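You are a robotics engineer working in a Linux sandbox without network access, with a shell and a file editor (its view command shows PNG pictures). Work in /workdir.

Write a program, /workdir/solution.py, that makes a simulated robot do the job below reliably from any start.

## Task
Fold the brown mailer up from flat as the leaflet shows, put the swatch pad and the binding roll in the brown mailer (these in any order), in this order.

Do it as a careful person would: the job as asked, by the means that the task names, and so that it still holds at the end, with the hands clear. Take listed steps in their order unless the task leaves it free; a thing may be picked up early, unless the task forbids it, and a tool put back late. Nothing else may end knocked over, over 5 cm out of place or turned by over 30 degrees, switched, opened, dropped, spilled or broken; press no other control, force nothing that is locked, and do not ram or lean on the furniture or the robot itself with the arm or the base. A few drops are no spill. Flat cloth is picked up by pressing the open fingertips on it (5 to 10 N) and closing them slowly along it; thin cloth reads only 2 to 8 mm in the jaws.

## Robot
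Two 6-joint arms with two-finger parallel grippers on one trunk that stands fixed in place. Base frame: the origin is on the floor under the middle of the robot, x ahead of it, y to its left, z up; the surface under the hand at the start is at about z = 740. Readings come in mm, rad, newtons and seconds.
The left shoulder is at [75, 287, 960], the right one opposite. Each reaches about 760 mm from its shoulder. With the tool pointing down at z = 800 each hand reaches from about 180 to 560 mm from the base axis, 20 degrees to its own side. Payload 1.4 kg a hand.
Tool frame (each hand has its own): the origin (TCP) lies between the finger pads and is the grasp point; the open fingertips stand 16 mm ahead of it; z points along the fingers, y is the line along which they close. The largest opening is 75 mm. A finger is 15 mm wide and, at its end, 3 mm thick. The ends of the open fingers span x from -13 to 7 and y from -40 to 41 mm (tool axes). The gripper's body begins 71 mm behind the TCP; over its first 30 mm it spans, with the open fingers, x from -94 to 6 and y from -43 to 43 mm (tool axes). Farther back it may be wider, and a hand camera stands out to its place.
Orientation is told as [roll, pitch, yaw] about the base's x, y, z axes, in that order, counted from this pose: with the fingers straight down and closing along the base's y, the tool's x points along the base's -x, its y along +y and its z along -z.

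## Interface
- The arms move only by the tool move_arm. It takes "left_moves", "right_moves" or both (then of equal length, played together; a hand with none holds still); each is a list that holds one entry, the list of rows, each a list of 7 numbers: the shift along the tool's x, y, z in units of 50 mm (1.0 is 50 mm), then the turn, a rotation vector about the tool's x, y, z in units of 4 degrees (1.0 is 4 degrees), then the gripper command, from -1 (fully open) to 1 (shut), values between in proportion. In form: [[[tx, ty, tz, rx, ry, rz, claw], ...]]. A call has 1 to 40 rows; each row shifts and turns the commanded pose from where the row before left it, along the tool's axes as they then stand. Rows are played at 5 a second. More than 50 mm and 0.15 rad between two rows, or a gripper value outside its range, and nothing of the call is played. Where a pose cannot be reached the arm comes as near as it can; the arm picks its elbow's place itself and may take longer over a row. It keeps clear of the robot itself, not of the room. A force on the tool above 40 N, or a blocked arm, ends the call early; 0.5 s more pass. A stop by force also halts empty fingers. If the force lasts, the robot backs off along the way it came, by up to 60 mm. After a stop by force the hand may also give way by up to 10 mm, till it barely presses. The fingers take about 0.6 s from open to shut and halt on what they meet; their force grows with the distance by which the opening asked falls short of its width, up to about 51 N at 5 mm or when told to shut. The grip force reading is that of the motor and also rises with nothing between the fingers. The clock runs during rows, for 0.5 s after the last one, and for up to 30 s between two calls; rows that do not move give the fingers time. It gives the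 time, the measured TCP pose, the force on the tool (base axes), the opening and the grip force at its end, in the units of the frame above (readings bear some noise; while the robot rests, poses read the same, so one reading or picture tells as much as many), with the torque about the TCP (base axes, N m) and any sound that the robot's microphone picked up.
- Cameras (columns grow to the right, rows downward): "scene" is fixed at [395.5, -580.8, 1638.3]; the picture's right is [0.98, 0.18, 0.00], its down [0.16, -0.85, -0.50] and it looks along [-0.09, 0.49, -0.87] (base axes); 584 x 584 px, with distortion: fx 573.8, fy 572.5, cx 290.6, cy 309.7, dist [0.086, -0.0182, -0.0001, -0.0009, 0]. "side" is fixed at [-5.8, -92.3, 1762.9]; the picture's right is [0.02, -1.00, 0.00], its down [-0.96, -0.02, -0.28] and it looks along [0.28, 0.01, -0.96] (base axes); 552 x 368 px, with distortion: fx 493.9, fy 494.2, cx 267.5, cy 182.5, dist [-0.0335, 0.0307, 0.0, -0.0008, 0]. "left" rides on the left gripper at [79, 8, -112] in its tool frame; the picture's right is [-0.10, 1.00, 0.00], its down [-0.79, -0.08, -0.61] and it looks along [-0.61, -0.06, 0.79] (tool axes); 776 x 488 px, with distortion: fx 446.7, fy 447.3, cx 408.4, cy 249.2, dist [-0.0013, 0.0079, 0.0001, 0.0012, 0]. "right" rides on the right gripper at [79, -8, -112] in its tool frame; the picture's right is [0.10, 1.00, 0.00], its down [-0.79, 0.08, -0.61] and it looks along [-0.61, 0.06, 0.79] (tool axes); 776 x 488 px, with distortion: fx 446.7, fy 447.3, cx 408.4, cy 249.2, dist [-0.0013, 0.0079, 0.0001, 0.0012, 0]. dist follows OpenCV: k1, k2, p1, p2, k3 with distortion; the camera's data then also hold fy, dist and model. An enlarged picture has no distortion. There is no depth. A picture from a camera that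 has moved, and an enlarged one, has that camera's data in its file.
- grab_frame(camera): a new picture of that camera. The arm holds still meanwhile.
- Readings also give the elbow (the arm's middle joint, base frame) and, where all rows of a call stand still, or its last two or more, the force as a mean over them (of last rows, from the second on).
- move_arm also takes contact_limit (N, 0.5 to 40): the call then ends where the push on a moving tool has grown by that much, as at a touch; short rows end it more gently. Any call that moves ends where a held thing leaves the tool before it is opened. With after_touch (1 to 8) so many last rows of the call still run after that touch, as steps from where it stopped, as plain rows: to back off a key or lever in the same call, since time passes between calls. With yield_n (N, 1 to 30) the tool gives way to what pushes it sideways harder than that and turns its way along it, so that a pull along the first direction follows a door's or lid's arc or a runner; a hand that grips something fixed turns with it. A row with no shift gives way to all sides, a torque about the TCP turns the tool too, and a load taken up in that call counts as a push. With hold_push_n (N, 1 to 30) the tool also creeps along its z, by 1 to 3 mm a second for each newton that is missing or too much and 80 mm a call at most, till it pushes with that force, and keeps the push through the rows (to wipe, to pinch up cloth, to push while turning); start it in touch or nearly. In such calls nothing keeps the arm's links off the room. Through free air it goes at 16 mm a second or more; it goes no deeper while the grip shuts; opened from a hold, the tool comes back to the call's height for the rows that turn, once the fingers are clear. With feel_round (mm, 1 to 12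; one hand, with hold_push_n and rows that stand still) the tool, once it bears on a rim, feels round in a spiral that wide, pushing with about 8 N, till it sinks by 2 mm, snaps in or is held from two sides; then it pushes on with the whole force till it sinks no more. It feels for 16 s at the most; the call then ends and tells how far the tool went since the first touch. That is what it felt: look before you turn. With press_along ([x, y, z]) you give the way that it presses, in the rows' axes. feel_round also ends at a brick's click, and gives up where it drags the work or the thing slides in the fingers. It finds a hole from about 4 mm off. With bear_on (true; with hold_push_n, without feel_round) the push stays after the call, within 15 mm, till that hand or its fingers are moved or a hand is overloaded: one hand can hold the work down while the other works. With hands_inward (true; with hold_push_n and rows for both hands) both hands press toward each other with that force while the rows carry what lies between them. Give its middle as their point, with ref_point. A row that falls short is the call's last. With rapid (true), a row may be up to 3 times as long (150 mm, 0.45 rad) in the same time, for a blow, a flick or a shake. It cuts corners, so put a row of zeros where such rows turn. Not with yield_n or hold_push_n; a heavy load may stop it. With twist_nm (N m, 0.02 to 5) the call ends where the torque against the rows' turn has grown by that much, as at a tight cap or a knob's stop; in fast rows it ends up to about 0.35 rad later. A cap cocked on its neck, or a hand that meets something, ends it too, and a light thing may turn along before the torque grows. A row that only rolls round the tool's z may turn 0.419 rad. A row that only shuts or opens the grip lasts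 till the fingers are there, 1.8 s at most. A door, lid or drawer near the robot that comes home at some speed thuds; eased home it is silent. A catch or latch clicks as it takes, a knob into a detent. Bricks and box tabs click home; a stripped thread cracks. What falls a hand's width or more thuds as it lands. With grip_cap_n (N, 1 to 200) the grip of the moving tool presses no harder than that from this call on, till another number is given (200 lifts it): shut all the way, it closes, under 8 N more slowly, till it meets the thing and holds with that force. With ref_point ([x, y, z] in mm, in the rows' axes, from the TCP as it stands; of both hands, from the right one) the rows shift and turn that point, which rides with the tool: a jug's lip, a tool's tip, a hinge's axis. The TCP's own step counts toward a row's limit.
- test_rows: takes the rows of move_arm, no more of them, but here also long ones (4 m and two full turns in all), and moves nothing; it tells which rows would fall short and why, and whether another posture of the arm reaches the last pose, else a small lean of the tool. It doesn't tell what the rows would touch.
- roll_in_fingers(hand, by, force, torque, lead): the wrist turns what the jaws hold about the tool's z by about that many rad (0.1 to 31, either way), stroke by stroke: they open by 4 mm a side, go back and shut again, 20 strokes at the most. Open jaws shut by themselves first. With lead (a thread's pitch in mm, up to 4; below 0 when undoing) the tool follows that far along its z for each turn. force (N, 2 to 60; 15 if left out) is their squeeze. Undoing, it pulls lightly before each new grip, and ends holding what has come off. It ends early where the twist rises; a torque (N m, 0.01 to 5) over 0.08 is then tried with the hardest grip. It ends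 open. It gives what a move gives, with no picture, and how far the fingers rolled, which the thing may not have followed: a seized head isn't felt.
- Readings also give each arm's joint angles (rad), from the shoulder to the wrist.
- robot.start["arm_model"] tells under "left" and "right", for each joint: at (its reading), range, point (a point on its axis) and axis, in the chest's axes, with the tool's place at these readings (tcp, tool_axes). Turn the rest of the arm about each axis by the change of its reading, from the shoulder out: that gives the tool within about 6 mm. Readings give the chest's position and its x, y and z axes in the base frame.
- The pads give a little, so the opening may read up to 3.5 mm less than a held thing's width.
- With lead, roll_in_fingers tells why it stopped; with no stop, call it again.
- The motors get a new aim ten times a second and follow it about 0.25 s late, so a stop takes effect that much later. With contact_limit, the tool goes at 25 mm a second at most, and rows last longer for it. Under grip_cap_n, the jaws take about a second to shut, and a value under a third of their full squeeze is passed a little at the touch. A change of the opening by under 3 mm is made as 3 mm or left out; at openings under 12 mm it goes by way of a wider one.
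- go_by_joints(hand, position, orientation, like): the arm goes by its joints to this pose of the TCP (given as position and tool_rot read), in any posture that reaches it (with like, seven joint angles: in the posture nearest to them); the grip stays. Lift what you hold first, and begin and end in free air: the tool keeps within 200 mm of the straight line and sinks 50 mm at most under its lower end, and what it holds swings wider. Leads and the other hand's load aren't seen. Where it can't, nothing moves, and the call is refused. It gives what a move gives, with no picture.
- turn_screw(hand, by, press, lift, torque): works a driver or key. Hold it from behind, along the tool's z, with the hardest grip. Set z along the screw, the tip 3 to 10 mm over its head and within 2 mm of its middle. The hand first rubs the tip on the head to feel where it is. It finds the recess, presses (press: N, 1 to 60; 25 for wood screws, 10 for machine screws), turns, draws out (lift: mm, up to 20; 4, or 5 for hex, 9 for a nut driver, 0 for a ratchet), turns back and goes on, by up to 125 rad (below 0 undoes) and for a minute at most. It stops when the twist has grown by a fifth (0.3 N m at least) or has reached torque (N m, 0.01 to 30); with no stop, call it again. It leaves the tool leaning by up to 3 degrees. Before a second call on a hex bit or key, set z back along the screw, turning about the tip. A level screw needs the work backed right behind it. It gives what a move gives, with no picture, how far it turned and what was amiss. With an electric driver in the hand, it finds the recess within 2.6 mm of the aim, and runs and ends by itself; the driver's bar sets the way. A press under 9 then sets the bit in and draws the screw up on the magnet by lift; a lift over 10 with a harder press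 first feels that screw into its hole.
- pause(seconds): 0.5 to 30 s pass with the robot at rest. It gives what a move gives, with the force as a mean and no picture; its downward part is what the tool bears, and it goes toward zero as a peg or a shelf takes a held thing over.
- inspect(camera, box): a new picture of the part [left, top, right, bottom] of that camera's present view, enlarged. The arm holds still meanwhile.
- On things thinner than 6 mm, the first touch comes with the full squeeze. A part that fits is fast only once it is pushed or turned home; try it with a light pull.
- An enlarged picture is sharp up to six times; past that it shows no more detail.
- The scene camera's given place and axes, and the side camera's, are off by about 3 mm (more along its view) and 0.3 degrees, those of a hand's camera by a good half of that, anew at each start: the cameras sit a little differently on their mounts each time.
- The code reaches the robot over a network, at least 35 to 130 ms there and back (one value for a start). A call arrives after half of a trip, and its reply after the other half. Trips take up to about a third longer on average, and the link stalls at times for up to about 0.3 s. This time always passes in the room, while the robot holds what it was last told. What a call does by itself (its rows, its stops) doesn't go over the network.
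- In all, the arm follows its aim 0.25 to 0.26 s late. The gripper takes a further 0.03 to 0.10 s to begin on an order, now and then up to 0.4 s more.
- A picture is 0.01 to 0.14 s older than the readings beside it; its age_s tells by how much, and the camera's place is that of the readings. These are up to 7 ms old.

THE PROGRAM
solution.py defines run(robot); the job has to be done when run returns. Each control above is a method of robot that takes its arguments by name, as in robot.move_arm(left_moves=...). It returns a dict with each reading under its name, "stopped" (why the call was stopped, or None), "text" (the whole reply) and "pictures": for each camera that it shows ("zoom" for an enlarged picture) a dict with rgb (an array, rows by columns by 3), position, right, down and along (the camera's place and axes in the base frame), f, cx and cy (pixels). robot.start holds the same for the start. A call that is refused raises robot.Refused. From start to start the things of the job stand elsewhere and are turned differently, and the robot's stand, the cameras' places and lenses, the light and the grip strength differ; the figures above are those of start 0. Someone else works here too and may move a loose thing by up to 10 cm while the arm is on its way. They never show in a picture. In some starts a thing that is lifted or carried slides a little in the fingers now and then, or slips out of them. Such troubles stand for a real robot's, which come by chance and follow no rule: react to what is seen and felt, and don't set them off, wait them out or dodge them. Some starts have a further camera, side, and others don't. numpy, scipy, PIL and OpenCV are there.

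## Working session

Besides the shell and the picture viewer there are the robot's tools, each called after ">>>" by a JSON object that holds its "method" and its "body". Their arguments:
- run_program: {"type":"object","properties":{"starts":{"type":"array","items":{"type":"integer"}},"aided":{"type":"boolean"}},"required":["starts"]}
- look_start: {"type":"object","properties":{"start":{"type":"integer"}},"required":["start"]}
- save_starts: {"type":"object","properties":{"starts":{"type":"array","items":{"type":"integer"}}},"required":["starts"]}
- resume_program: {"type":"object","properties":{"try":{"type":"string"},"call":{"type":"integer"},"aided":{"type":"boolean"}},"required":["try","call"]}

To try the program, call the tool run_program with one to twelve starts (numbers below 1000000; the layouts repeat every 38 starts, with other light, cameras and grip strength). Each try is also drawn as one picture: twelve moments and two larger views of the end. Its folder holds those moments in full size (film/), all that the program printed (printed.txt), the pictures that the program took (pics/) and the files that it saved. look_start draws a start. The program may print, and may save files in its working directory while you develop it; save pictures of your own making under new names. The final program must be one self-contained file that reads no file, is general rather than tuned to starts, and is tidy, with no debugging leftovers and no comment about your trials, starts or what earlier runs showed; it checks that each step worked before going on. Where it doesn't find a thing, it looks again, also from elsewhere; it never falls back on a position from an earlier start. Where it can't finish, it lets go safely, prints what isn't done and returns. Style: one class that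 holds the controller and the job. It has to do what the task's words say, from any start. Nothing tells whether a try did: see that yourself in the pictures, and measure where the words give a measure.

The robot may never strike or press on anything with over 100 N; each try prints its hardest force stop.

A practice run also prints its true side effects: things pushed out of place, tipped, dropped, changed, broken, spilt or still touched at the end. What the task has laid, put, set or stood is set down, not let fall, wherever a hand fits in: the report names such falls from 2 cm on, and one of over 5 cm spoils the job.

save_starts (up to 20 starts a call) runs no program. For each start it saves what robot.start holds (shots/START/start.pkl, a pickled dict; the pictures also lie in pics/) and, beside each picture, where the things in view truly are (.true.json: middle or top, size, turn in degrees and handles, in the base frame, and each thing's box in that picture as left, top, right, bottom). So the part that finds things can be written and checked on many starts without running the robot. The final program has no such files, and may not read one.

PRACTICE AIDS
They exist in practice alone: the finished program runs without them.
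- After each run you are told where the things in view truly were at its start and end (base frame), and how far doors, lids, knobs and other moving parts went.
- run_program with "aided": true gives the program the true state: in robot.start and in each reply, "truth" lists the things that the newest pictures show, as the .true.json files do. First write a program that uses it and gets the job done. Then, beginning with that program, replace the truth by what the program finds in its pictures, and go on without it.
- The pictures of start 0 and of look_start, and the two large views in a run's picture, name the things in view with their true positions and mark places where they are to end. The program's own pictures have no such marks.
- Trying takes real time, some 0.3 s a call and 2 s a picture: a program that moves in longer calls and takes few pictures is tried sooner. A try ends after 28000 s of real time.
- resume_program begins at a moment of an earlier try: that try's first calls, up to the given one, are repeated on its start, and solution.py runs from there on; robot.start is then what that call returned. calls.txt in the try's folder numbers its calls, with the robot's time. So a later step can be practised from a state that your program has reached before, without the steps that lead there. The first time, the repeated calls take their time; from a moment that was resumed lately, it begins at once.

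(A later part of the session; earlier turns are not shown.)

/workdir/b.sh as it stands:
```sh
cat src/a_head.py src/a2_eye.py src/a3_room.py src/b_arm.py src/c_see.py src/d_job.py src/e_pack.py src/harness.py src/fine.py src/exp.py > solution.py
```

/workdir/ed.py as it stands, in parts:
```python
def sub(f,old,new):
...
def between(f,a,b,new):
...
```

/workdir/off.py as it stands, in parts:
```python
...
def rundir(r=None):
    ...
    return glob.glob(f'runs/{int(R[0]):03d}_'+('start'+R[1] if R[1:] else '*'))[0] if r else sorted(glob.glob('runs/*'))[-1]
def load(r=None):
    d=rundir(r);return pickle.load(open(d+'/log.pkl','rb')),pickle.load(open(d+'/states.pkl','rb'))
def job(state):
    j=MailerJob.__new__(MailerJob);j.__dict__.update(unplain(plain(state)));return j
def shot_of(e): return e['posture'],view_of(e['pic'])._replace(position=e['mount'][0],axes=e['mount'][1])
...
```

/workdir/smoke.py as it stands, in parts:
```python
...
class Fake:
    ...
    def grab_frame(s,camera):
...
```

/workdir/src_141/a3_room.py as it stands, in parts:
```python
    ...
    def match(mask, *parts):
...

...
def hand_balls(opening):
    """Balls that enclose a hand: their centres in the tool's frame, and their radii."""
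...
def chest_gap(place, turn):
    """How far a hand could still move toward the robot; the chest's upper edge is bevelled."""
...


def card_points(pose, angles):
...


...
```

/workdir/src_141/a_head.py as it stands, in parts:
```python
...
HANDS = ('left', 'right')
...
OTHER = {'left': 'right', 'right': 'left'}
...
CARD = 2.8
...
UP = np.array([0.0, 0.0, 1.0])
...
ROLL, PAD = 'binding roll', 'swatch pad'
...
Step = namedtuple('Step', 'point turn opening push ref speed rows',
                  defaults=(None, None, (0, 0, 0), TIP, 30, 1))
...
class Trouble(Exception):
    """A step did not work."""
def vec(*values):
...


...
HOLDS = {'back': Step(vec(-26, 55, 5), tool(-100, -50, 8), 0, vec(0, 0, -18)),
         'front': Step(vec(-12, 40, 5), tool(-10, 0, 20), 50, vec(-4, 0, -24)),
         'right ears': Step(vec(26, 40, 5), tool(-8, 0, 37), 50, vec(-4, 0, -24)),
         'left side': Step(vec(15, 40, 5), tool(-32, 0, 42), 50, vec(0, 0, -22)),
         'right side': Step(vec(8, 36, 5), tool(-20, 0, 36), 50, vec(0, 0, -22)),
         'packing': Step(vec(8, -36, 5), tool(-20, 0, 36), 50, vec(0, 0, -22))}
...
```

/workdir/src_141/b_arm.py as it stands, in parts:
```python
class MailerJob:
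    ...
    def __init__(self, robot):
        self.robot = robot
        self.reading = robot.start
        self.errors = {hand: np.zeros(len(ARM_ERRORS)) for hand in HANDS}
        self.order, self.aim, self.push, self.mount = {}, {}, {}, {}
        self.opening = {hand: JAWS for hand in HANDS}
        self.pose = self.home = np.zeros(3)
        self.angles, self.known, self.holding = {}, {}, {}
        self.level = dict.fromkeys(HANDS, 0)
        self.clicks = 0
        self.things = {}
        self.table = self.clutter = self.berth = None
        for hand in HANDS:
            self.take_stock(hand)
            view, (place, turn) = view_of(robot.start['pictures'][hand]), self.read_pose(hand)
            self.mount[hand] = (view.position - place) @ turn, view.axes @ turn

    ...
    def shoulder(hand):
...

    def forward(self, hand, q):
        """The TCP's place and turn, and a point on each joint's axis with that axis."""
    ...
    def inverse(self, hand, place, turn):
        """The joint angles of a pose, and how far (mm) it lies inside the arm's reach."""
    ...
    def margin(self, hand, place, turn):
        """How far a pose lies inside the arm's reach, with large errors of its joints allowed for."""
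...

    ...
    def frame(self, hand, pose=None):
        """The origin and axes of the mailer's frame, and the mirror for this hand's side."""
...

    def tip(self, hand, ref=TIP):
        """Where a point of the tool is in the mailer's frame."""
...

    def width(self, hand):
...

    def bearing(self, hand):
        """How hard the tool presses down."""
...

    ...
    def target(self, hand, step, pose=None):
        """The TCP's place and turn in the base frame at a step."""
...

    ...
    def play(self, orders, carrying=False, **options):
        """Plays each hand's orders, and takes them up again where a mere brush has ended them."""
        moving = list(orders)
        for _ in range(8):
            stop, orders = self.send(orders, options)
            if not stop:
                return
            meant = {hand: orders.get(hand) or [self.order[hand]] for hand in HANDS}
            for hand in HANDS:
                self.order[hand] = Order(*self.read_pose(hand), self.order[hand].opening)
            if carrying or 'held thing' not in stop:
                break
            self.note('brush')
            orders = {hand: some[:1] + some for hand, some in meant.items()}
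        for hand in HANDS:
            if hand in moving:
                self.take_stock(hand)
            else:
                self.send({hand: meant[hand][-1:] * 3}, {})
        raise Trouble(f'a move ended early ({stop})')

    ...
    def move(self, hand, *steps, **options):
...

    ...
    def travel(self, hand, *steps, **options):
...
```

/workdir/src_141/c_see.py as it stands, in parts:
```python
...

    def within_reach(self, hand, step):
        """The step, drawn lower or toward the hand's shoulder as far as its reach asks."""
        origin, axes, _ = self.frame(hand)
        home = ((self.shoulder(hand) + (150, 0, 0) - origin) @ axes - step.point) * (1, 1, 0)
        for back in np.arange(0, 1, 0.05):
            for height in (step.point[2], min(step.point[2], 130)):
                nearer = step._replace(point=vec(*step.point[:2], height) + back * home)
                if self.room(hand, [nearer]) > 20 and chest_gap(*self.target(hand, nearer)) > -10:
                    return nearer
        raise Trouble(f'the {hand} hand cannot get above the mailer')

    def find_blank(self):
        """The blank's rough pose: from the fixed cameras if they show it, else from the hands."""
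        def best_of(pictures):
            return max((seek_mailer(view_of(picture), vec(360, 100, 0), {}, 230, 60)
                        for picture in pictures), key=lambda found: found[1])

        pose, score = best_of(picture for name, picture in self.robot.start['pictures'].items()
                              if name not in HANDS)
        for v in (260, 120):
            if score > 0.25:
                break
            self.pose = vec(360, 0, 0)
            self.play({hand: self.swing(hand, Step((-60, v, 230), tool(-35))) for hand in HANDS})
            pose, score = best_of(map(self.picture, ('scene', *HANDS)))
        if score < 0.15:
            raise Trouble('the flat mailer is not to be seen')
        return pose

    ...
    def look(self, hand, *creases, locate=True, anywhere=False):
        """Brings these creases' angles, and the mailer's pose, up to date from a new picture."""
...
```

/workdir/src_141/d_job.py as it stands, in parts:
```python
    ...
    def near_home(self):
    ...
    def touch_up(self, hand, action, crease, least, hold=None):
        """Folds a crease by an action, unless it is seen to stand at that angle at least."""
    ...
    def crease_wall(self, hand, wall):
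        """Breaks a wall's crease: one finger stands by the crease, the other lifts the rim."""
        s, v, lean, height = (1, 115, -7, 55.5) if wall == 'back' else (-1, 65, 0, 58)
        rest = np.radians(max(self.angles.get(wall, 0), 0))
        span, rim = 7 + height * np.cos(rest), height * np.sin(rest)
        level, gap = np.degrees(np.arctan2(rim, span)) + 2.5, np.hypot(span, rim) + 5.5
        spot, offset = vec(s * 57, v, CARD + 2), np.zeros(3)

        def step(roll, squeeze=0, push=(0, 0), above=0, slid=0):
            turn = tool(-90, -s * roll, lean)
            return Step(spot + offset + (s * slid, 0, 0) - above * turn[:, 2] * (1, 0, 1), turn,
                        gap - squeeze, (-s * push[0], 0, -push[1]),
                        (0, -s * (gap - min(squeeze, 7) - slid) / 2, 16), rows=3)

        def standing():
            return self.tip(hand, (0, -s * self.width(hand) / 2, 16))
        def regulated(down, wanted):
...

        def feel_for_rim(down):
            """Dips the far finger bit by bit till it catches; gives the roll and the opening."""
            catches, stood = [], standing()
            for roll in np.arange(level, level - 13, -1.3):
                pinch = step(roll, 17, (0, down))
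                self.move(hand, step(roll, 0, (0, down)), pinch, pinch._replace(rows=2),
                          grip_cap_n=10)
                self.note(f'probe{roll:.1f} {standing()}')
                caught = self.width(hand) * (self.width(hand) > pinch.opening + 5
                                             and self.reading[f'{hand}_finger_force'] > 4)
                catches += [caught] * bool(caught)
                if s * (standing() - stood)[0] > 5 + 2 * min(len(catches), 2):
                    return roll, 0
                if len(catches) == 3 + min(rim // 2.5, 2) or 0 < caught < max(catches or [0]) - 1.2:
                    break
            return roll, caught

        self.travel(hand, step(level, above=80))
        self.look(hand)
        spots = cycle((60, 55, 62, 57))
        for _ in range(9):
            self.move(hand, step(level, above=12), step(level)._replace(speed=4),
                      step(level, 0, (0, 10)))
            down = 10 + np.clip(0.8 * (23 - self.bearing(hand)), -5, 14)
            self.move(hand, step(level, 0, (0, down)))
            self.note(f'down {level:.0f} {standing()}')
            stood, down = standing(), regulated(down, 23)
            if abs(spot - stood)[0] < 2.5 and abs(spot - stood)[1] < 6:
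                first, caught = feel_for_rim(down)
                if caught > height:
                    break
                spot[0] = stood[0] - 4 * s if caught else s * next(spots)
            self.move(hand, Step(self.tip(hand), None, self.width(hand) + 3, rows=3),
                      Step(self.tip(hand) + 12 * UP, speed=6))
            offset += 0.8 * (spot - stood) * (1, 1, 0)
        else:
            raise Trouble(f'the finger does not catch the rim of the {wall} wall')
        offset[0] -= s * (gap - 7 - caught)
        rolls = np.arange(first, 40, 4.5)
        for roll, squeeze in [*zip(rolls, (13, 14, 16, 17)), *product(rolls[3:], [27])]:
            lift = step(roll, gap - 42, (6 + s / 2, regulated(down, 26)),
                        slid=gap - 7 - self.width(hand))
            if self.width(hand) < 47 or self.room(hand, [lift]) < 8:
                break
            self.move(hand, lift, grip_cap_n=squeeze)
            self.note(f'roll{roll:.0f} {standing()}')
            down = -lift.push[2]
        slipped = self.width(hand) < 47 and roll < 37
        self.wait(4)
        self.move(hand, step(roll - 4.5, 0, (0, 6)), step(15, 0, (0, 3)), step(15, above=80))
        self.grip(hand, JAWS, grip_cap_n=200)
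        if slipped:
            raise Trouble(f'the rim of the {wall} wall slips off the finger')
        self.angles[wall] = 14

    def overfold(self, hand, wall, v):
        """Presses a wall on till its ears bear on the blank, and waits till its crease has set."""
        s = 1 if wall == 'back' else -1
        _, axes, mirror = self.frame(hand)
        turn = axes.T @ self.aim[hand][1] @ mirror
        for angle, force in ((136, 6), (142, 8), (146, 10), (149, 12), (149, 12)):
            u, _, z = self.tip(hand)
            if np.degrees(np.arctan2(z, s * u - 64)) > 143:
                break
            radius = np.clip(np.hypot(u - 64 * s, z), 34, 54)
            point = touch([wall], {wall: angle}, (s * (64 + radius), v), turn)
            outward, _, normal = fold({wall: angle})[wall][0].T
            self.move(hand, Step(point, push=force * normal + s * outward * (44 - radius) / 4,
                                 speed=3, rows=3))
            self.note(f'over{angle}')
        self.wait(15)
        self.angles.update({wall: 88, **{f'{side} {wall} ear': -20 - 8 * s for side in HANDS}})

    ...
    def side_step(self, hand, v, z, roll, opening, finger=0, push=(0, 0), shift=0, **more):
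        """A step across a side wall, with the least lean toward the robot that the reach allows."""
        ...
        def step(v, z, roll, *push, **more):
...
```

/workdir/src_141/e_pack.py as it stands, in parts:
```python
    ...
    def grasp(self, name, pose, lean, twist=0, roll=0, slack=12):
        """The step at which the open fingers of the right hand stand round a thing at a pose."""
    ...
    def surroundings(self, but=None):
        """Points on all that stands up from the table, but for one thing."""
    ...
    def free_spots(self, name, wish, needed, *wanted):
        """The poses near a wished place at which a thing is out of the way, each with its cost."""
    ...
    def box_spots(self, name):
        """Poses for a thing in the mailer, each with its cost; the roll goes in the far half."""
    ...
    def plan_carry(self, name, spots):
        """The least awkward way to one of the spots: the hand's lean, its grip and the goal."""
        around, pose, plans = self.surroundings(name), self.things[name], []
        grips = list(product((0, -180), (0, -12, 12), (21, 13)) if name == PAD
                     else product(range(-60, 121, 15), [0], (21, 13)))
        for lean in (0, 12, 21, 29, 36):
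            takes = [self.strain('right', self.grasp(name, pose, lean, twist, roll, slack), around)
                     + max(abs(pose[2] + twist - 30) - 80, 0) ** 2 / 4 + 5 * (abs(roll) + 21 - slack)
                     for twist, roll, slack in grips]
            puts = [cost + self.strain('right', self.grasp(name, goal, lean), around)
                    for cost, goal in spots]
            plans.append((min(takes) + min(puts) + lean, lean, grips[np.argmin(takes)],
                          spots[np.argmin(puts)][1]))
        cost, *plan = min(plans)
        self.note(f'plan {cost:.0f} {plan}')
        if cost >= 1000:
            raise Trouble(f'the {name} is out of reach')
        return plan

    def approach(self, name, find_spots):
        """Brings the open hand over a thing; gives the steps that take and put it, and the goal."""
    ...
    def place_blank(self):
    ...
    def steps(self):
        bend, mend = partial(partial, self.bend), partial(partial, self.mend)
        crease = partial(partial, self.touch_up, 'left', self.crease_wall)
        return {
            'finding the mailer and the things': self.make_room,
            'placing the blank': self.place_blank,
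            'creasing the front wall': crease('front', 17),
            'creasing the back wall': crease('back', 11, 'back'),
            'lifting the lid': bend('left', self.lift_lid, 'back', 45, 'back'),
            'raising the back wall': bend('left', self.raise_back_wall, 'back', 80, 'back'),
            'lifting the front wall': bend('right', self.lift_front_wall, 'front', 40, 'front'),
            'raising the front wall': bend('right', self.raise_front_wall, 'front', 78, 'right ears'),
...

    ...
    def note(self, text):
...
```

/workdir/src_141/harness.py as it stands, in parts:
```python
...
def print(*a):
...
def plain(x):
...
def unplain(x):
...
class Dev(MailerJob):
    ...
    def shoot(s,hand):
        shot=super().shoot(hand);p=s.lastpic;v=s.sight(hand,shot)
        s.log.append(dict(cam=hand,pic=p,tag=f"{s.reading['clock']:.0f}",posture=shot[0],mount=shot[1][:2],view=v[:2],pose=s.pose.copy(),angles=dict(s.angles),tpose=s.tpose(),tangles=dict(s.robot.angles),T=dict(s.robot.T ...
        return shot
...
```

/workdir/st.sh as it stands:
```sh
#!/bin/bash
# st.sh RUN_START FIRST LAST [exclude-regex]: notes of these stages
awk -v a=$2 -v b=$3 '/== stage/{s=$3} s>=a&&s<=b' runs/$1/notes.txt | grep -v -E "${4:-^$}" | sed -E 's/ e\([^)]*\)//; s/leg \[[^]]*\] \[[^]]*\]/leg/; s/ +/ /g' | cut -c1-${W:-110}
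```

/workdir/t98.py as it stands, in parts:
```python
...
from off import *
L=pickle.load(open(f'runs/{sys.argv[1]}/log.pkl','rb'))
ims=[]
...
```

```bash
cd /workdir; cat > t131.py <<'EOF'
from off import *
S=pickle.load(open('runs/141_start56/states.pkl','rb'));j=job(S[22]);j.note=print
print(j.pose,j.things,j.errors['right'][:6])
around=j.surroundings(ROLL)
for pos in ((200,-192),(180,-190),(224,48),(190,-100),(200,-280)):
  pose=vec(*pos,0);print(pos)
  for lean in (-12,0,12,21,29,36):
    o=[]
    for tw in range(-120,181,30):
        st=j.grasp(ROLL,pose,lean,tw,0,21);p,t=j.target('right',st)
        room=min(j.margin('right',p+up*UP,t) for up in(0,85));o.append(f'{room:4.0f}/{chest_gap(p,t):<4.0f}')
    print(f'{lean:3}',' '.join(o))
EOF
python3 t131.py 2>&1 | head -24
```

```text
[394.3 117.6  -1.4] {'binding roll': array([ 200. , -192.8,    0. ]), 'swatch pad': array([ 392. , -212.8,    0. ])} [-0.8 -0.   0.6  0.3  2.7  1. ]
(200, -192)
-12  -84/-75    30/-30    69/-17   103/9     127/29    121/9     123/-17   117/-30    87/-75    50/-89    -7/-70 
  0 -114/-68    12/-30    62/-27    79/-58    91/-62    97/-58    95/-27    86/-30    71/-68    53/-77   -48/-56 
 12 -137/-59   -30/-30    64/-43    60/-82    57/-89    56/-82    56/-43    59/-30    62/-59    25/-62   -83/-38 
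 21 -151/-51   -59/-30    44/-52    51/-97    34/-107   25/-97    28/-52    42/-30    61/-51    -8/-48  -105/-23 
 29 -162/-44   -82/-30    12/-58    48/-108   16/-119   -2/-108    4/-58    31/-30    66/-44   -37/-35  -123/-7  
 36 -170/-37  -102/-30   -16/-62    50/-115    2/-127  -26/-115  -16/-62    24/-30    38/-37   -61/-23  -137/7   
(180, -190)
-12 -104/-95    15/-50    53/-37    87/-11   112/9     123/-11   124/-37   109/-50    82/-95    47/-109    9/-90 
  0 -134/-88    -3/-50    48/-47    65/-78    78/-82    85/-78    84/-47    76/-50    62/-88    45/-97   -24/-76 
 12 -154/-79   -47/-50    53/-63    50/-102   47/-109   45/-102   45/-63    47/-50    50/-79    43/-82   -65/-58 
 21 -166/-71   -75/-50    24/-72    44/-117   26/-127   16/-117   17/-72    29/-50    48/-71     7/-68   -91/-43 
 29 -175/-64   -98/-50    -8/-78    44/-128   11/-139  -10/-128   -8/-78    16/-50    50/-64   -25/-55  -112/-27 
 36 -181/-57  -116/-50   -37/-82    49/-135    1/-147  -33/-135  -30/-82     8/-50    49/-57   -51/-43  -128/-13 
(224, 48)
-12 -196/-51  -109/-6     12/7     123/33     82/53     49/33     34/7      42/-6     71/-51   110/-65    49/-46 
  0 -198/-44  -118/-6     -4/-3    104/-34   109/-38    94/-34    88/-3     91/-6    104/-44   118/-53    31/-32 
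 12 -200/-35  -129/-6    -23/-19    84/-58   131/-65   134/-58   136/-19   135/-6    132/-35   118/-38    11/-14 
 21 -202/-27  -138/-6    -39/-28    68/-73   146/-83   165/-73   174/-28   169/-6    153/-27   103/-24    -6/1   
 29 -204/-20  -147/-6    -55/-34    52/-84   158/-95   182/-84   167/-34   175/-6    171/-20    89/-11   -23/17  
 36 -205/-13  -155/-6    -71/-38    36/-91   164/-103  161/-91   141/-38   151/-6    185/-13    75/1     -40/31  
(190, -100)
-12 -201/-85   -54/-40    70/-27   129/-1    126/19    112/-1    107/-27   114/-40   130/-85   121/-99    47/-80 
```

```bash
cd /workdir; W=125 ./st.sh 141_start62 15 15 | head -30; W=125 ./st.sh 141_start44 15 15 | sed -n 9,24p
```

```text
== stage 15 at 1068.5
[1070] look68 n152 a0.76 : l(-70,218,150) F(3,0,1) g75/0 
[1077] 160,50: l(-15,164,48) F(1,1,1) g13/0 Lo=30 Lt=46 
[1079] 128,56: l(-15,131,58) F(3,5,2) g13/0 Lo=67 Lt=49 
[1080] 108,63: l(-15,113,64) F(-1,1,3) g13/0 Lo=85 
[1082] 103,63: l(-14,108,63) F(2,7,5) g12/0 Lo=91 Lt=62 
[1083] 100,60: l(-14,106,61) F(0,6,16) g13/0 Lfe=96 Lt=95 Lbe=96 
[1084] 98,58: l(-14,104,61) F(-1,6,26) g13/0 Lt=99 
[1089] held: l(-14,104,61) F(-1,6,25) g13/0 
[1090] 108,66: l(-15,114,66) F(0,0,0) g13/0 Lfe=93 Lo=80 Lt=62 Lbe=93 
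[1091] 103,66: l(-17,97,66) F(3,4,2) g13/1 Lo=90 Lt=67 
[1093] 110,76: l(-17,115,74) F(1,0,0) g13/0 Lo=70 Lt=64 
[1096] 175,85: l(-17,181,84) F(-3,0,0) g13/0 Lo=51 Lt=57 
[1099] 150,66: l(-16,173,40) F(0,1,0) g66/0 
[1101] 122,74: l(-16,143,50) F(0,1,0) g63/0 Lo=58 
[1103] 104,77: l(-16,121,57) F(0,1,-2) g57/0 Lo=71 Lt=59 
[1104] 86,76: l(-17,100,61) F(0,2,0) g50/0 Lo=80 Lt=64 
[1105] 68,70: l(-17,86,59) F(0,5,2) g46/1 Lo=90 Lt=70 
[1107] 67,59: l(-17,85,51) F(2,2,1) g42/0 Lt=89 Li=10 
[1108] 69,43: l(-16,90,39) F(-1,2,5) g28/5 Lt=99 Li=37 
[1110] 73,30: l(2,84,36) F(3,5,5) g33/1 Li=45 lid=6 M[ 14 -11 -8] 
[1111] 85,23: l(4,86,31) F(-1,-1,6) g22/2 Lfe=91 Li=60 Lbe=91 M[ 15 -11 -9] 
[1115] pinch: l(17,82,35) F(-1,6,13) g19/57 Lfe=90 Lt=96 Li=65 Lbe=90 lid=3 M[ 19 -12 -12] 
[1124] pinch: l(-13,96,17) F(0,2,3) g10/57 front=83 Lt=69 Li=111 lid=1 M[ 23 -10 -10] 
[1128] regrip: l(-18,98,16) F(-3,-1,2) g10/24 M[21 -9 -8] 
[1130] slide26: l(-17,99,14) F(2,-1,27) g10/23 Lt=72 Li=108 M[21 -9 -8] 
[1131] slide22: l(-18,99,12) F(-1,-2,26) g10/24 M[21 -9 -8] 
[1145] press14: l(-14,100,64) F(0,1,17) g0/43 Lt=78 Li=101 M[21 -9 -8] 
[1146] press22: l(-13,100,65) F(-1,1,24) g0/43 Lt=80 Li=99 M[21 -9 -8] 
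[1150] true: l(-74,219,149) F(2,0,-1) g0/42 M[21 -9 -8] 
[889] held: l(-17,105,59) F(-2,5,28) g12/0 
[890] 108,66: l(-16,114,64) F(1,0,0) g13/0 Lo=82 Lfe=94 Lt=62 Lbe=92 
[891] 103,66: l(-16,95,67) F(0,1,1) g13/0 Lo=90 Lt=66 
[892] 110,76: l(-15,115,75) F(4,0,0) g13/0 Lo=70 Lt=64 
[895] 175,85: l(-16,181,83) F(-2,-1,1) g13/0 Lo=52 Lt=57 
[899] 150,66: l(-16,171,40) F(1,1,-2) g66/0 
[900] 122,74: l(-17,142,51) F(2,2,-2) g63/0 Lo=60 Lt=59 
[902] 104,77: l(-16,121,57) F(1,2,0) g57/0 Lo=71 Lt=62 
[903] 86,76: l(-16,100,62) F(2,1,-1) g50/0 Lo=81 Lt=65 
[905] 68,70: l(-16,87,58) F(1,5,0) g45/2 Lo=90 Lt=73 
[906] 67,59: l(-16,86,50) F(2,2,1) g42/0 Lt=91 Li=9 
[907] 69,43: l(-16,87,41) F(-2,3,5) g37/2 Lt=99 Li=22 
[909] 73,30: l(14,80,40) F(-1,6,7) g32/1 Li=32 M[ 17 -10 -11] 
[910] brush: l(22,83,41) F(-1,1,3) g21/4 Lfe=92 Li=52 M[ 21 -11 -11] 
[912] 85,23: l(9,87,32) F(4,-1,8) g21/5 Li=60 M[ 16 -11 -10] 
[916] pinch: l(11,85,32) F(-1,3,14) g20/46 back=89 Lt=96 Li=63 M[ 16 -11 -10] 
```

```bash
cd /workdir; cat > t132.py <<'EOF'
import re,glob,sys
for d in sorted(sum([glob.glob(f'runs/{r}_*') for r in sys.argv[2:]],[])):
    A={};out=''
    for l in open(d+'/notes.txt'):
        A.update(re.findall(r' ([LR][oti])=(-?\d+)',l))
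        m=re.match(r'\[\d+\] (68,70|67,59|69,43|73,30|85,23|pinch|regrip): ([lr])\((-?\d+),(-?\d+),(-?\d+)\).* g(\d+)/(\d+)',l)
        if m and m[2]==sys.argv[1]:
            H=m[2].upper()
            if m[1]=='68,70': out+=('\n      ' if out else '')
            elif m[1]=='regrip': out+=' R'
            else: out+=f" | {m[3]},{m[4]},{m[5]} g{m[6]} t{A.get(H+'t')} i{A.get(H+'i',0)}"
        if out and 'CLICK' in l and f': {sys.argv[1]}(' in l: out+='!'
    if out: print(d[5:].replace('_start',' ').ljust(6)+out)
EOF
python3 t132.py l 134 141; echo; python3 t132.py r 134 141
```

```text
134 10 | -18,87,51 g42 t87 i11 | -18,87,41 g37 t99 i22 | 2,82,39 g33 t99 i32 | 8,88,36 g22 t99 i53 | 20,86,41 g16 t99 i60
       | -19,86,50 g44 t70 i35 | -19,87,38 g36 t84 i46 | -18,89,31 g33 t91 i52 | -18,96,26 g22 t98 i61 | -18,99,25 g9 t70 i110 R!
134 12 | -17,85,53 g44 t88 i6 | -16,86,43 g37 t98 i20 | -16,89,33 g31 t98 i44 | -15,94,28 g22 t98 i60 | -14,93,28 g18 t84 i80 | -15,98,21 g8 t76 i104 R!
134 14 | -16,85,53 g44 t76 i24 | -15,87,42 g37 t90 i35 | -15,88,32 g33 t99 i44 | -15,95,27 g22 t99 i60 | -13,98,28 g8 t72 i108 R!
134 16 | -15,85,52 g44 t73 i29 | -15,87,41 g37 t91 i38 | -15,89,31 g32 t98 i49 | -16,95,26 g22 t91 i72 | -14,98,24 g8 t69 i111 R
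134 2  | -16,83,50 g44 t92 i5 | -15,85,40 g37 t98 i26 | 6,80,35 g31 t98 i42 | -1,88,28 g22 t98 i63 | 1,92,28 g10 t70 i110 R!
134 21 | -15,90,49 g36 t72 i45 | -15,90,40 g35 t84 i48 | 2,87,35 g31 t90 i59 | 4,89,30 g22 t92 i70 | 18,85,34 g18 t83 i83 | -9,100,18 g10 t70 i110 R!
134 26 | -16,85,51 g44 t83 i13 | -16,88,40 g36 t99 i23 | -1,84,35 g33 t99 i38 | -1,92,31 g21 t99 i60 | 0,89,31 g19 t90 i72 | -12,97,18 g9 t68 i112 R!
134 3  | -15,86,50 g44 t92 i9 | -14,88,40 g35 t99 i30 | -14,90,31 g32 t99 i46 | -14,96,27 g23 t99 i60 | -13,95,28 g18 t84 i80 | -14,100,16 g8 t69 i111 R
       | -15,90,48 g42 t58 i65 | -15,92,38 g36 t64 i71 | -15,94,32 g33 t70 i76 | -15,100,24 g20 t79 i86 | -16,105,22 g8 t68 i112 R!
134 4  | -17,86,50 g44 t90 i11 | -17,88,39 g37 t99 i27 | -17,90,30 g32 t99 i46 | -16,96,27 g22 t99 i60 | -15,100,26 g9 t69 i111 R!
134 8  | -15,86,51 g44 t92 i7 | -15,88,40 g36 t98 i27 | -14,90,31 g33 t98 i45 | -14,95,25 g22 t94 i68 | -14,100,24 g9 t72 i108 R!
141 44 | -16,86,50 g42 t91 i9 | -16,87,41 g37 t99 i22 | 14,80,40 g32 t99 i32 | 9,87,32 g21 t99 i60 | 11,85,32 g20 t96 i63 | -16,96,16 g10 t74 i107 R!
141 47 | -16,85,53 g44 t89 i5 | -16,87,42 g37 t99 i22 | -15,89,33 g33 t99 i42 | -16,95,27 g21 t94 i68 | -15,98,27 g9 t70 i110 R!
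141 53 | -15,87,49 g44 t92 i12 | -15,89,38 g37 t98 i31 | -14,92,30 g32 t98 i47 | -14,98,27 g23 t98 i61 | -14,98,27 g16 t77 i90 | -19,103,12 g8 t71 i109 R
141 55 | -16,88,49 g41 t71 i38 | -17,89,39 g35 t86 i46 | -17,90,31 g32 t94 i51 | -17,96,24 g22 t88 i75 | -16,99,21 g8 t70 i110 R!
141 56 | -14,86,53 g42 t86 i12 | -15,88,43 g36 t99 i23 | 4,83,36 g33 t99 i40 | -1,90,29 g24 t99 i60 | 0,95,29 g10 t69 i111 R!
141 62 | -17,85,51 g42 t89 i10 | -16,90,39 g28 t99 i37 | 2,84,36 g33 t99 i45 | 4,86,31 g22 t99 i60 | 17,82,35 g19 t96 i65 | -13,96,17 g10 t69 i111 R
      ! | -16,92,49 g44 t80 i99 | -15,95,38 g36 t80 i99 | 2,94,37 g33 t80 i99 | 5,99,30 g22 t80 i99 | 19,99,32 g10 t80 i99 R
141 63 | -16,86,51 g44 t85 i14 | -16,87,41 g37 t99 i24 | -3,86,34 g31 t99 i45 | -3,91,30 g22 t99 i60 | -2,89,31 g20 t90 i71 | -16,98,17 g9 t75 i105 R!
141 65 | -16,88,52 g44 t80 i21 | -16,90,41 g37 t96 i27 | 2,86,36 g34 t98 i41 | 4,92,31 g22 t98 i60 | 7,90,32 g20 t93 i67 | -21,100,16 g9 t72 i108 R!
141 67 | -16,85,51 g44 t81 i18 | -16,86,40 g37 t98 i27 | -16,88,31 g32 t98 i43 | -15,94,27 g22 t98 i59 | -14,92,28 g19 t86 i78 | -14,97,17 g8 t69 i111 R!
141 68 | -17,83,51 g44 t84 i15 | -17,85,40 g36 t99 i24 | -17,86,32 g33 t99 i41 | -16,93,27 g22 t99 i60 | -16,91,27 g19 t86 i77 | -18,96,15 g8 t68 i112 R

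134 10 | -13,86,50 g42 t94 i8 | -13,87,40 g37 t100 i27 | -13,89,32 g33 t100 i41 | -12,95,28 g22 t100 i59 | -12,98,29 g9 t72 i108 R!
134 12 | -13,82,53 g45 t81 i11 | -12,84,42 g37 t100 i18 | -11,85,34 g33 t100 i39 | -10,91,29 g22 t100 i59 | -11,93,27 g12 t71 i102 | -13,96,15 g8 t71 i108 R
134 14 | -13,85,52 g42 t91 i8 | -13,86,43 g37 t100 i19 | -11,88,33 g34 t100 i39 | -11,95,28 g22 t100 i59 | -11,97,30 g8 t70 i110 R!
134 16 | -10,85,54 g44 t86 i7 | -9,87,43 g36 t100 i22 | -8,88,34 g33 t100 i39 | -7,95,28 g22 t100 i59 | -6,95,30 g17 t81 i84 | -8,98,16 g8 t73 i107 R!
134 2  | -15,85,53 g44 t88 i5 | -15,87,42 g37 t100 i16 | -15,89,35 g32 t100 i35 | -13,95,28 g21 t100 i59 | -14,94,30 g18 t87 i76 | -15,97,17 g8 t74 i106 R!
134 21 | -7,85,53 g44 t81 i10 | -7,87,42 g36 t100 i20 | -5,89,35 g33 t100 i38 | -3,95,30 g22 t100 i59 | -3,94,30 g18 t86 i78 | -7,98,14 g8 t71 i109 R
134 26 | -8,83,53 g44 t84 i9 | -7,85,43 g37 t100 i19 | -5,87,34 g31 t100 i42 | -4,93,31 g21 t100 i59 | -5,92,31 g17 t84 i80 | -7,95,13 g8 t72 i108 R
134 3  | -15,84,50 g43 t82 i17 | -15,85,40 g37 t99 i22 | -14,87,33 g34 t99 i40 | -14,94,28 g21 t99 i60 | -14,92,30 g18 t84 i79 | -14,96,14 g8 t68 i112 R
       | -16,87,49 g44 t57 i63 | -16,88,38 g36 t64 i68 | -16,90,30 g33 t70 i75 | -14,97,23 g20 t79 i86 | -15,99,18 g8 t68 i112 R!
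134 4  | -9,89,49 g42 t59 i56 | -10,89,38 g36 t68 i65 | -10,92,31 g33 t75 i71 | -8,98,25 g20 t82 i82 | -7,102,22 g8 t69 i111 R!
134 8  | -14,86,55 g42 t86 i4 | -14,87,44 g36 t100 i16 | -13,89,35 g32 t100 i39 | -13,95,29 g21 t100 i59 | -13,94,30 g18 t86 i78 | -14,98,16 g9 t70 i110 R
141 44 | -15,84,52 g44 t90 i5 | -15,86,42 g37 t100 i20 | -14,88,33 g31 t100 i43 | -14,94,29 g22 t100 i59 | -15,92,30 g18 t83 i82 | -16,96,16 g8 t69 i112 R!
141 47 | -14,85,53 g44 t87 i9 | -14,86,43 g36 t100 i20 | -12,87,33 g34 t100 i39 | -12,95,29 g22 t100 i59 | -13,94,30 g16 t80 i86 | -12,99,19 g9 t72 i108 R!
141 53 | -10,85,53 g45 t86 i8 | -11,87,42 g36 t100 i21 | -9,89,34 g32 t100 i41 | -9,95,29 g18 t85 i79 | -8,98,28 g9 t73 i107 R!
141 55 | -10,84,55 g44 t80 i7 | -10,86,44 g37 t99 i14 | -9,87,36 g33 t99 i36 | -7,94,30 g21 t99 i59 | -9,95,30 g16 t78 i89 | -17,101,15 g8 t71 i109 R
141 56 | -14,86,53 g44 t86 i7 | -14,87,41 g36 t100 i21 | -14,89,33 g33 t100 i40 | -15,95,26 g21 t91 i72 | -15,99,26 g9 t74 i106 R!
141 62 | -13,84,52 g44 t87 i9 | -13,85,42 g37 t100 i22 | -12,86,32 g33 t100 i44 | -11,93,29 g23 t100 i59 | -13,92,30 g17 t79 i88 | -17,98,11 g8 t71 i109 R
141 63 | -15,86,53 g42 t91 i5 | -15,86,43 g36 t99 i19 | -14,88,32 g33 t99 i42 | -14,95,29 g22 t99 i59 | -15,93,30 g18 t85 i79!
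       | -18,86,50 g44 t80 i99 | -19,87,39 g38 t82 i98 | -16,88,31 g34 t82 i98 | -15,96,23 g22 t82 i98 | -22,100,17 g8 t82 i98 R
141 67 | -15,85,53 g44 t87 i8 | -15,87,42 g37 t100 i20 | -15,89,34 g33 t100 i39 | -15,96,30 g21 t100 i59 | -15,94,32 g17 t85 i79 | -15,98,20 g8 t74 i106 R!
141 68 | -16,86,53 g44 t87 i6 | -16,88,41 g36 t100 i22 | -15,90,34 g31 t100 i41 | -15,96,28 g22 t100 i59 | -16,95,29 g18 t83 i82 | -19,99,16 g8 t68 i112 R
       | -17,87,51 g44 t59 i64 | -18,89,39 g37 t63 i68 | -17,92,32 g31 t71 i77 | -16,98,25 g21 t79 i86 | -19,101,21 g8 t68 i112 R
```

```bash
cd /workdir; cat > t133.py <<'EOF'
from off import *
def body():
    P=[(x,y,z) for x in np.linspace(-94,8,12) for y in np.linspace(-68,68,15) for z in (-68,-84,-100)]
    return np.array(P,float)
B=body()
for run in ('141_start62','141_start44','141_start47','141_start68'):
  S=pickle.load(open(f'runs/{run}/states.pkl','rb'))
  for hand,k in (('left',15),('right',20)):
    j=job(S[k]);o=OTHER[hand];ph,th=j.target(o,HOLDS[hand+' side']);origin,ax,_=j.frame(hand)
    def links(h,p,t):
        q=j.inverse(h,p,t)[0];pts=j.forward(h,q)[2];return np.vstack([np.linspace(pts[2],pts[3],20),np.linspace(pts[3],pts[4],8),np.linspace(pts[4],p+t@(-44,0,-100),8)])
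    out=[]
    for v,z,roll,op in ((69,43,12,37),(73,30,0,33),(85,23,0,22)):
        p,t=j.target(hand,j.side_step(hand,v,z,roll,op,-1))
        A,H=p+B@t.T,ph+B@th.T;d,i=cKDTree(H).query(A);a=d.argmin()
        b,r=hand_balls(op);b2,r2=hand_balls(50);D=np.linalg.norm((p+b@t.T)[:,None]-(ph+b2@th.T),axis=-1)-r[:,None]-r2;m=np.unravel_index(D.argmin(),D.shape)
        out.append(f'box {d.min():.0f} at {B[a].round()} {B[i[a]].round()} balls {D.min():.0f} {m[0]},{m[1]} link {cKDTree(links(o,ph,th)).query(links(hand,p,t))[0].min():.0f}')
    print(run[-2:],hand,out[1],'|',out[0][:7],out[2][:7])
EOF
python3 t133.py; grep -n "H(" runs/141_start62/notes.txt | head -3 | cut -c1-150; ls runs/141_start62; grep -E " 11(08|09|10)\.[0-9] " runs/141_start62/calls.txt | cut -c1-250
```

```text
62 left box 6 at [-11. -68. -68.] [-75.  68. -68.] balls 46 13,14 link 159 | box 17  box 4 a
62 right box 3 at [-38.  58. -84.] [-85. -68. -84.] balls 36 12,15 link 141 | box 7 a box 2 a
44 left box 6 at [-11. -68. -68.] [-75.  68. -68.] balls 46 13,14 link 159 | box 17  box 4 a
44 right box 1 at [ -1.  68. -68.] [-48. -68. -84.] balls 36 12,15 link 142 | box 6 a box 2 a
47 left box 6 at [-11. -68. -68.] [-75.  68. -68.] balls 46 13,14 link 159 | box 17  box 4 a
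47 right box 3 at [-11.  68. -84.] [ -57.  -68. -100.] balls 37 12,15 link 141 | box 9 a box 2 a
68 left box 6 at [-11. -68. -68.] [-75.  68. -68.] balls 46 13,14 link 159 | box 17  box 4 a
68 right box 1 at [ -1.  68. -68.] [-48. -68. -84.] balls 36 12,15 link 142 | box 6 a box 2 a
20:[138] slid: l(-27,143,6) e(8,11,1) F(1,5,9) g0/44  M[-1 11 -4] H(-2,6,7) 
24:[143] slid: l(-28,131,6) e(7,-1,1) F(5,7,14) g0/44  M[-2  3 -4] H(0,0,8) 
calls.txt
film
film.png
log.pkl
notes.txt
pics
printed.txt
solution.py
states.pkl
582 1108.5 s move_arm
583 1109.7 s move_arm
```

```bash
cd /workdir; cat > e1.py <<'EOF'
from ed import *
between('d_job.py','        def feel_for_rim(down):','        offset[0] -= s * (gap - 7 - caught)','''        def feel_for_rim(down):
            """Dips the far finger bit by bit till it catches; gives the roll and the opening."""
            catches, stood, enough = [], standing(), 2 + held + min(rim // 2.5, 2)
            for roll in np.arange(level, level - 13, -1.3):
                pinch, stood = step(roll, 17, (0, down)), stood if held else standing()
                self.move(hand, step(roll, 0, (0, down)), pinch, pinch._replace(rows=2),
                          grip_cap_n=10)
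                self.note(f'probe{roll:.1f} {standing()}')
                caught = self.width(hand) * (self.width(hand) > pinch.opening + 5
                                             and self.reading[f'{hand}_finger_force'] > 4)
                catches += [caught] * bool(caught)
                if s * (standing() - stood)[0] > 5 + 2 * min(len(catches), 2):
                    return roll, 0
                if len(catches) == enough or 0 < caught < max(catches or [0]) - 1.2:
                    break
            return roll, caught

        self.travel(hand, step(level, above=80))
        self.look(hand)
        spots = cycle((60, 55, 62, 57))
        for _ in range(7):
            self.move(hand, step(level, above=12), step(level)._replace(speed=4),
                      step(level, 0, (0, 10)))
            down = 10 + np.clip(0.8 * (23 - self.bearing(hand)), -5, 14)
            self.move(hand, step(level, 0, (0, down)))
            self.note(f'down {level:.0f} {standing()}')
            stood, down = standing(), regulated(down, 23)
            placed = abs(spot - stood)[0] < 2.5 and abs(spot - stood)[1] < 6
            if placed:
                first, caught = feel_for_rim(down)
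                if caught > height:
                    break
                spot[0] = stood[0] - 4 * s if caught else s * next(spots)
            self.move(hand, Step(self.tip(hand), None, self.width(hand) + 3, rows=3),
                      Step(self.tip(hand) + 12 * UP, speed=6))
            offset += 0.8 * (spot - stood) * (1, 1, 0)
            if placed and not held:
                self.move(hand, step(level, above=80))
                self.look(hand)
        else:
            raise Trouble(f'the finger does not catch the rim of the {wall} wall')
''')
sub('d_job.py',"        spot, offset = vec(s * 57, v, CARD + 2), np.zeros(3)\n","        spot, offset, held = vec(s * 57, v, CARD + 2), np.zeros(3), OTHER[hand] in self.holding\n")
between('d_job.py','        for roll, squeeze in [*zip(rolls','            self.note(f\'roll{roll:.0f}','''        for count, roll in enumerate([*rolls[:4], *rolls[3:]]):
            lift = step(roll, gap - 42, (6 + s / 2, regulated(down, 26)),
                        slid=gap - 7 - self.width(hand))
            if self.width(hand) < 47 or self.room(hand, [lift]) < 8:
                break
            firm = count > 3 and (held or self.width(hand) < 57)
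            self.move(hand, lift, grip_cap_n=27 if firm else min(13 + 1.3 * count, 18))
''')
sub('e_pack.py',"for lean in (0, 12, 21, 29, 36):","for lean in (-21, -12, 0, 12, 21, 29, 36):")
sub('e_pack.py',"min(takes) + min(puts) + lean, lean,","min(takes) + min(puts) + max(lean, -3 * lean), lean,")
sub('e_pack.py',"""        crease = partial(partial, self.touch_up, 'left', self.crease_wall)
""","")
sub('e_pack.py',"""            'placing the blank': self.place_blank,
            'creasing the front wall': crease('front', 17),
            'creasing the back wall': crease('back', 11, 'back'),
""","""            'placing the blank': self.place_blank,
            'creasing the front wall': self.crease_front_wall,
            'creasing the back wall': partial(self.touch_up, 'left', self.crease_wall, 'back', 11, 'back'),
""")
sub('d_job.py',"    def overfold(self, hand, wall, v):","""    def crease_front_wall(self):
        if not self.near_home():
            self.place_blank()
        self.touch_up('left', self.crease_wall, 'front', 17)

    def overfold(self, hand, wall, v):""")
between('c_see.py','    def within_reach(self, hand, step):','    def find_blank','''    def within_reach(self, hand, step):
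        """The step, taken off the robot, lower or toward the shoulder as far as the reach asks."""
        origin, axes, _ = self.frame(hand)
        nearest = self.shoulder(hand) + (150 + self.caution, 0, 0)
        point = step.point + max((nearest - origin - axes @ step.point)[0], 0) * axes[0]
        home = ((nearest - origin) @ axes - point) * (1, 1, 0)
        for back in np.arange(0, 1, 0.05):
            for height in (point[2], min(point[2], 130)):
                nearer = step._replace(point=vec(*point[:2], height) + back * home)
                if (self.room(hand, [nearer]) > 20 + self.caution / 2
                        and chest_gap(*self.target(hand, nearer)) > -10):
                    return nearer
        raise Trouble(f'the {hand} hand cannot get above the mailer')

''')
sub('b_arm.py',"        self.clicks = 0\n","        self.clicks = self.caution = 0\n")
sub('b_arm.py',"""        raise Trouble(f'a move ended early ({stop})')""","""        self.caution = min(self.caution + 12 * ('reach' in stop), 36)
        raise Trouble(f'a move ended early ({stop})')""")
# lighter logs
sub('harness.py',"s.log.append(dict(cam=hand,pic=p,","s.log.append(dict(cam=hand,pic={**p,'rgb':cv2.imencode('.jpg',p['rgb'],[1,96])[1]},")
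EOF
cat ed.py; python3 e1.py; sh b.sh; sed -n '/def crease_wall/,/def crease_front_wall/p' src/d_job.py | tail -22
python3 - <<'EOF'
s=open('/workdir/off.py').read()
s=s.replace("def load(r=None):\n    d=rundir(r);return pickle.load(open(d+'/log.pkl','rb')),","def getlog(d):\n    L=pickle.load(open(d+'/log.pkl','rb'))\n    for e in L:\n        if e['pic']['rgb'].ndim<3: e['pic']['rgb']=cv2.imdecode(e['pic']['rgb'],1)\n    return L\ndef load(r=None):\n    d=rundir(r);return getlog(d),")
s=s.replace("j.__dict__.update(unplain(plain(state)));return j","j.caution=0;j.__dict__.update(unplain(plain(state)));return j")
open('/workdir/off.py','w').write(s)
s=open('/workdir/t98.py').read().replace("pickle.load(open(f'runs/{sys.argv[1]}/log.pkl','rb'))","getlog('runs/'+sys.argv[1])");open('/workdir/t98.py','w').write(s)
EOF
cat > t134.py <<'EOF'
from off import *
S=pickle.load(open('runs/141_start56/states.pkl','rb'));j=job(S[22]);j.note=print
for pos in ((200,-192),(182,-190),(224,48-100),(200,-280)):
    j.things[ROLL]=vec(*pos,0)
    handy=j.free_spots(ROLL,j.pose-(60,230,0),card_points(j.pose,j.angles))
    try: j.plan_carry(ROLL,j.box_spots(ROLL)+[(c+400,p) for c,p in handy])
    except Trouble as e: print(e)
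EOF
python3 t134.py; python3 smoke.py 141_62 15 | tail -2
```

```text
def sub(f,old,new):
    s=open('/workdir/src/'+f).read();assert s.count(old)==1,(f,old,s.count(old));open('/workdir/src/'+f,'w').write(s.replace(old,new))
def between(f,a,b,new):
    s=open('/workdir/src/'+f).read();i=s.index(a);j=s.index(b,i+1);open('/workdir/src/'+f,'w').write(s[:i]+new+s[j:])
        else:
            raise Trouble(f'the finger does not catch the rim of the {wall} wall')
        offset[0] -= s * (gap - 7 - caught)
        rolls = np.arange(first, 40, 4.5)
        for count, roll in enumerate([*rolls[:4], *rolls[3:]]):
            lift = step(roll, gap - 42, (6 + s / 2, regulated(down, 26)),
                        slid=gap - 7 - self.width(hand))
            if self.width(hand) < 47 or self.room(hand, [lift]) < 8:
                break
            firm = count > 3 and (held or self.width(hand) < 57)
            self.move(hand, lift, grip_cap_n=27 if firm else min(13 + 1.3 * count, 18))
            self.note(f'roll{roll:.0f} {standing()}')
            down = -lift.push[2]
        slipped = self.width(hand) < 47 and roll < 37
        self.wait(4)
        self.move(hand, step(roll - 4.5, 0, (0, 6)), step(15, 0, (0, 3)), step(15, above=80))
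        self.grip(hand, JAWS, grip_cap_n=200)
        if slipped:
            raise Trouble(f'the rim of the {wall} wall slips off the finger')
        self.angles[wall] = 14

    def crease_front_wall(self):
plan 436 [-12, (0, 0, 21), array([ 334.3, -112.4,    0. ])]
plan 456 [-12, (0, 0, 21), array([ 334.3, -112.4,    0. ])]
plan 436 [-12, (-45, 0, 21), array([ 334.3, -112.4,    0. ])]
plan 1073 [-12, (15, 0, 21), array([ 334.3, -112.4,    0. ])]
the binding roll is out of reach

resume 141_start62 [['558', '1068.5'], ['559', '1068.6']]
```

```bash
cd /workdir; cat > e1.py <<'EOF'
from ed import *
between('e_pack.py','    def plan_carry(self, name, spots):','    def approach(','''    def plan_carry(self, name, spots):
        """The least awkward way to one of the spots: the hand's lean, its grip and the goal."""
        def strain(*how):
            cost = self.strain('right', self.grasp(name, *how), around)
            return cost if cost < 1000 else np.inf

        around, pose, plans = self.surroundings(name), self.things[name], []
        grips = list(product((0, -180), (0, -12, 12), (21, 13)) if name == PAD
                     else product(range(-60, 121, 15), [0], (21, 13)))
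        for lean in (-21, -12, 0, 12, 21, 29, 36):
            takes = [strain(pose, lean, twist, roll, slack) + 5 * (abs(roll) + 21 - slack)
                     + max(abs(pose[2] + twist - 30) - 80, 0) ** 2 / 4
                     for twist, roll, slack in grips]
            puts = [cost + strain(goal, lean) for cost, goal in spots]
            plans.append((min(takes) + min(puts) + max(lean, -3 * lean), lean,
                          grips[np.argmin(takes)], spots[np.argmin(puts)][1]))
        cost, *plan = min(plans)
        self.note(f'plan {cost:.0f} {plan}')
        if cost == np.inf:
            raise Trouble(f'the {name} is out of reach')
        return plan

''')
EOF
python3 e1.py; cat > src/exp.py <<'EOF'
LAST=15
def setup(j):
    j.caution=0
    old=j.note
    def note(t):
        old(t)
        if t in('67,59','69,43','73,30','85,23'):
            print('   other',j.tip('right'),j.reading['right_wrist_force'],j.reading['right_moment'],j.reading['left_moment'],[k for k in j.reading if 'left' not in k and 'right' not in k],j.reading['text'][-200:] if t=='73,30' else '')
            for h in HANDS: print('   ',h,np.array(j.reading[h+'_joint angles'])*57.3,j.inverse(h,*j.order[h][:2])[0]*57.3)
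            if t in ('69,43','73,30'):
                for c in('scene','side','right'):
                    with suppress(Exception): cv2.imwrite(f'x_{t[:2]}_{c}.png',j.robot.grab_frame(camera=c)['pictures'][c]['rgb'][...,::-1])
        if t=='85,23': raise ValueError
    j.note=note
EOF
sh b.sh
```

```text
(no output)
```

>>> {"method": "resume_program", "body": {"try": "141_start62", "call": 559, "aided": true}}

```text
start 62: the program ran to its end; ended at 1111 s after 32 calls; force stops 0; side effects: mailer is still touched; mailer left side is still touched; mailer left inner is still touched; mailer flap is still touched; picture: runs/142_start62/film.png
truly, at the start (base frame, mm): brown mailer middle [386.0, 244.0, 741.0], turned -108.0 degrees; swatch pad middle [462.0, -73.0, 752.0], turned -173.0 degrees; brown mailer inside top [389.0, 243.0, 743.0], turned -108.0 degrees; binding roll middle [313.0, -58.0, 756.0], turned -50.0 degrees; brown mailer left front ear middle [337.0, 394.0, 741.0], turned to -0.0 degrees (shut 90.0, open 0.0); brown mailer left outer wall middle [426.0, 371.0, 741.0], turned to 0.0 degrees (shut 90.0, open 0.0); brown mailer front wall middle [297.0, 272.0, 741.0], turned to 0.0 degrees (shut 90.0, open 0.0); brown mailer left wall top middle [435.0, 401.0, 741.0], turned to 0.0 degrees (shut 90.0, open 0.0); brown mailer left inner wall middle [445.0, 432.0, 741.0], turned to 0.0 degrees (shut 90.0, open 0.0); brown mailer left back ear middle [512.0, 339.0, 741.0], turned to 0.0 degrees (shut 90.0, open 0.0); tray middle [439.0, -285.0, 767.0], turned -90.0 degrees; brown mailer back wall middle [474.0, 216.0, 741.0], turned to -0.0 degrees (shut 90.0, open 0.0); brown mailer right front ear middle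 [259.0, 149.0, 741.0], turned to -0.0 degrees (shut 90.0, open 0.0); brown mailer right outer wall middle [346.0, 118.0, 741.0], turned to 0.0 degrees (shut 90.0, open 0.0); brown mailer left lid wing middle [597.0, 296.0, 741.0], turned to 0.0 degrees (shut 90.0, open 0.0); brown mailer right wall top middle [336.0, 87.0, 741.0], turned to 0.0 degrees (shut 90.0, open 0.0)
truly, at the end (base frame, mm): brown mailer middle [440.0, 166.0, 741.0], turned -93.0 degrees; swatch pad middle [472.0, -108.0, 752.0], turned -151.0 degrees; brown mailer inside top [444.0, 166.0, 743.0], turned -93.0 degrees; binding roll middle [313.0, -58.0, 756.0], turned -50.0 degrees; brown mailer left front ear middle [409.0, 267.0, 770.0], turned to 90.3 degrees (shut 90.0, open 0.0); brown mailer left wall top middle [445.0, 266.0, 799.0], turned to 98.8 degrees (shut 90.0, open 0.0); brown mailer left inner wall middle [445.0, 252.0, 772.0], turned to 59.8 degrees (shut 90.0, open 0.0); brown mailer left outer wall middle [445.0, 269.0, 771.0], turned to 90.0 degrees (shut 90.0, open 0.0); brown mailer left back ear middle [481.0, 263.0, 770.0], turned to 90.6 degrees (shut 90.0, open 0.0); brown mailer right back ear middle [471.0, 64.0, 770.0], turned to 90.5 degrees (shut 90.0, open 0.0); brown mailer right front ear middle [399.0, 68.0, 770.0], turned to 90.6 degrees (shut 90.0, open 0.0); brown mailer back wall middle [505.0, 163.0, 771.0], turned to 89.1 degrees (shut 90.0, open 0.0); brown mailer front wall middle [376.0, 169.0, 770.0], turned to 88.6 degrees (shut 90.0, open 0.0); brown mailer right outer wall middle [434.0, 33.0, 742.0], turned to 0.9 degrees (shut 90.0, open 0.0); brown mailer left lid wing middle [504.0, 276.0, 863.0], turned to 2.6 degrees (shut 90.0, open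 0.0); brown mailer lid middle [499.0, 163.0, 862.0], turned to 6.4 degrees (shut 90.0, open 0.0)
truly, parts that move: brown mailer left front ear turns from 90 (shut) to 0 (open) degrees: -0 at the start, -35.2 to 155.5 on the way, 90.3 at the end; brown mailer left outer wall turns from 90 (shut) to 0 (open) degrees: 0 at the start, 0 to 90.7 on the way, 90 at the end; brown mailer front wall turns from 90 (shut) to 0 (open) degrees: 0 at the start, 0 to 148.5 on the way, 88.6 at the end; brown mailer left wall top turns from 90 (shut) to 0 (open) degrees: 0 at the start, 0 to 99.5 on the way, 98.8 at the end; brown mailer left inner wall turns from 90 (shut) to 0 (open) degrees: 0 at the start, -0.1 to 59.8 on the way, 59.8 at the end; brown mailer left back ear turns from 90 (shut) to 0 (open) degrees: 0 at the start, -35.9 to 155.2 on the way, 90.6 at the end; brown mailer back wall turns from 90 (shut) to 0 (open) degrees: -0 at the start, -0.1 to 148.6 on the way, 89.1 at the end; brown mailer right front ear turns from 90 (shut) to 0 (open) degrees: -0 at the start, -35.2 to 152.2 on the way, 90.6 at the end
```

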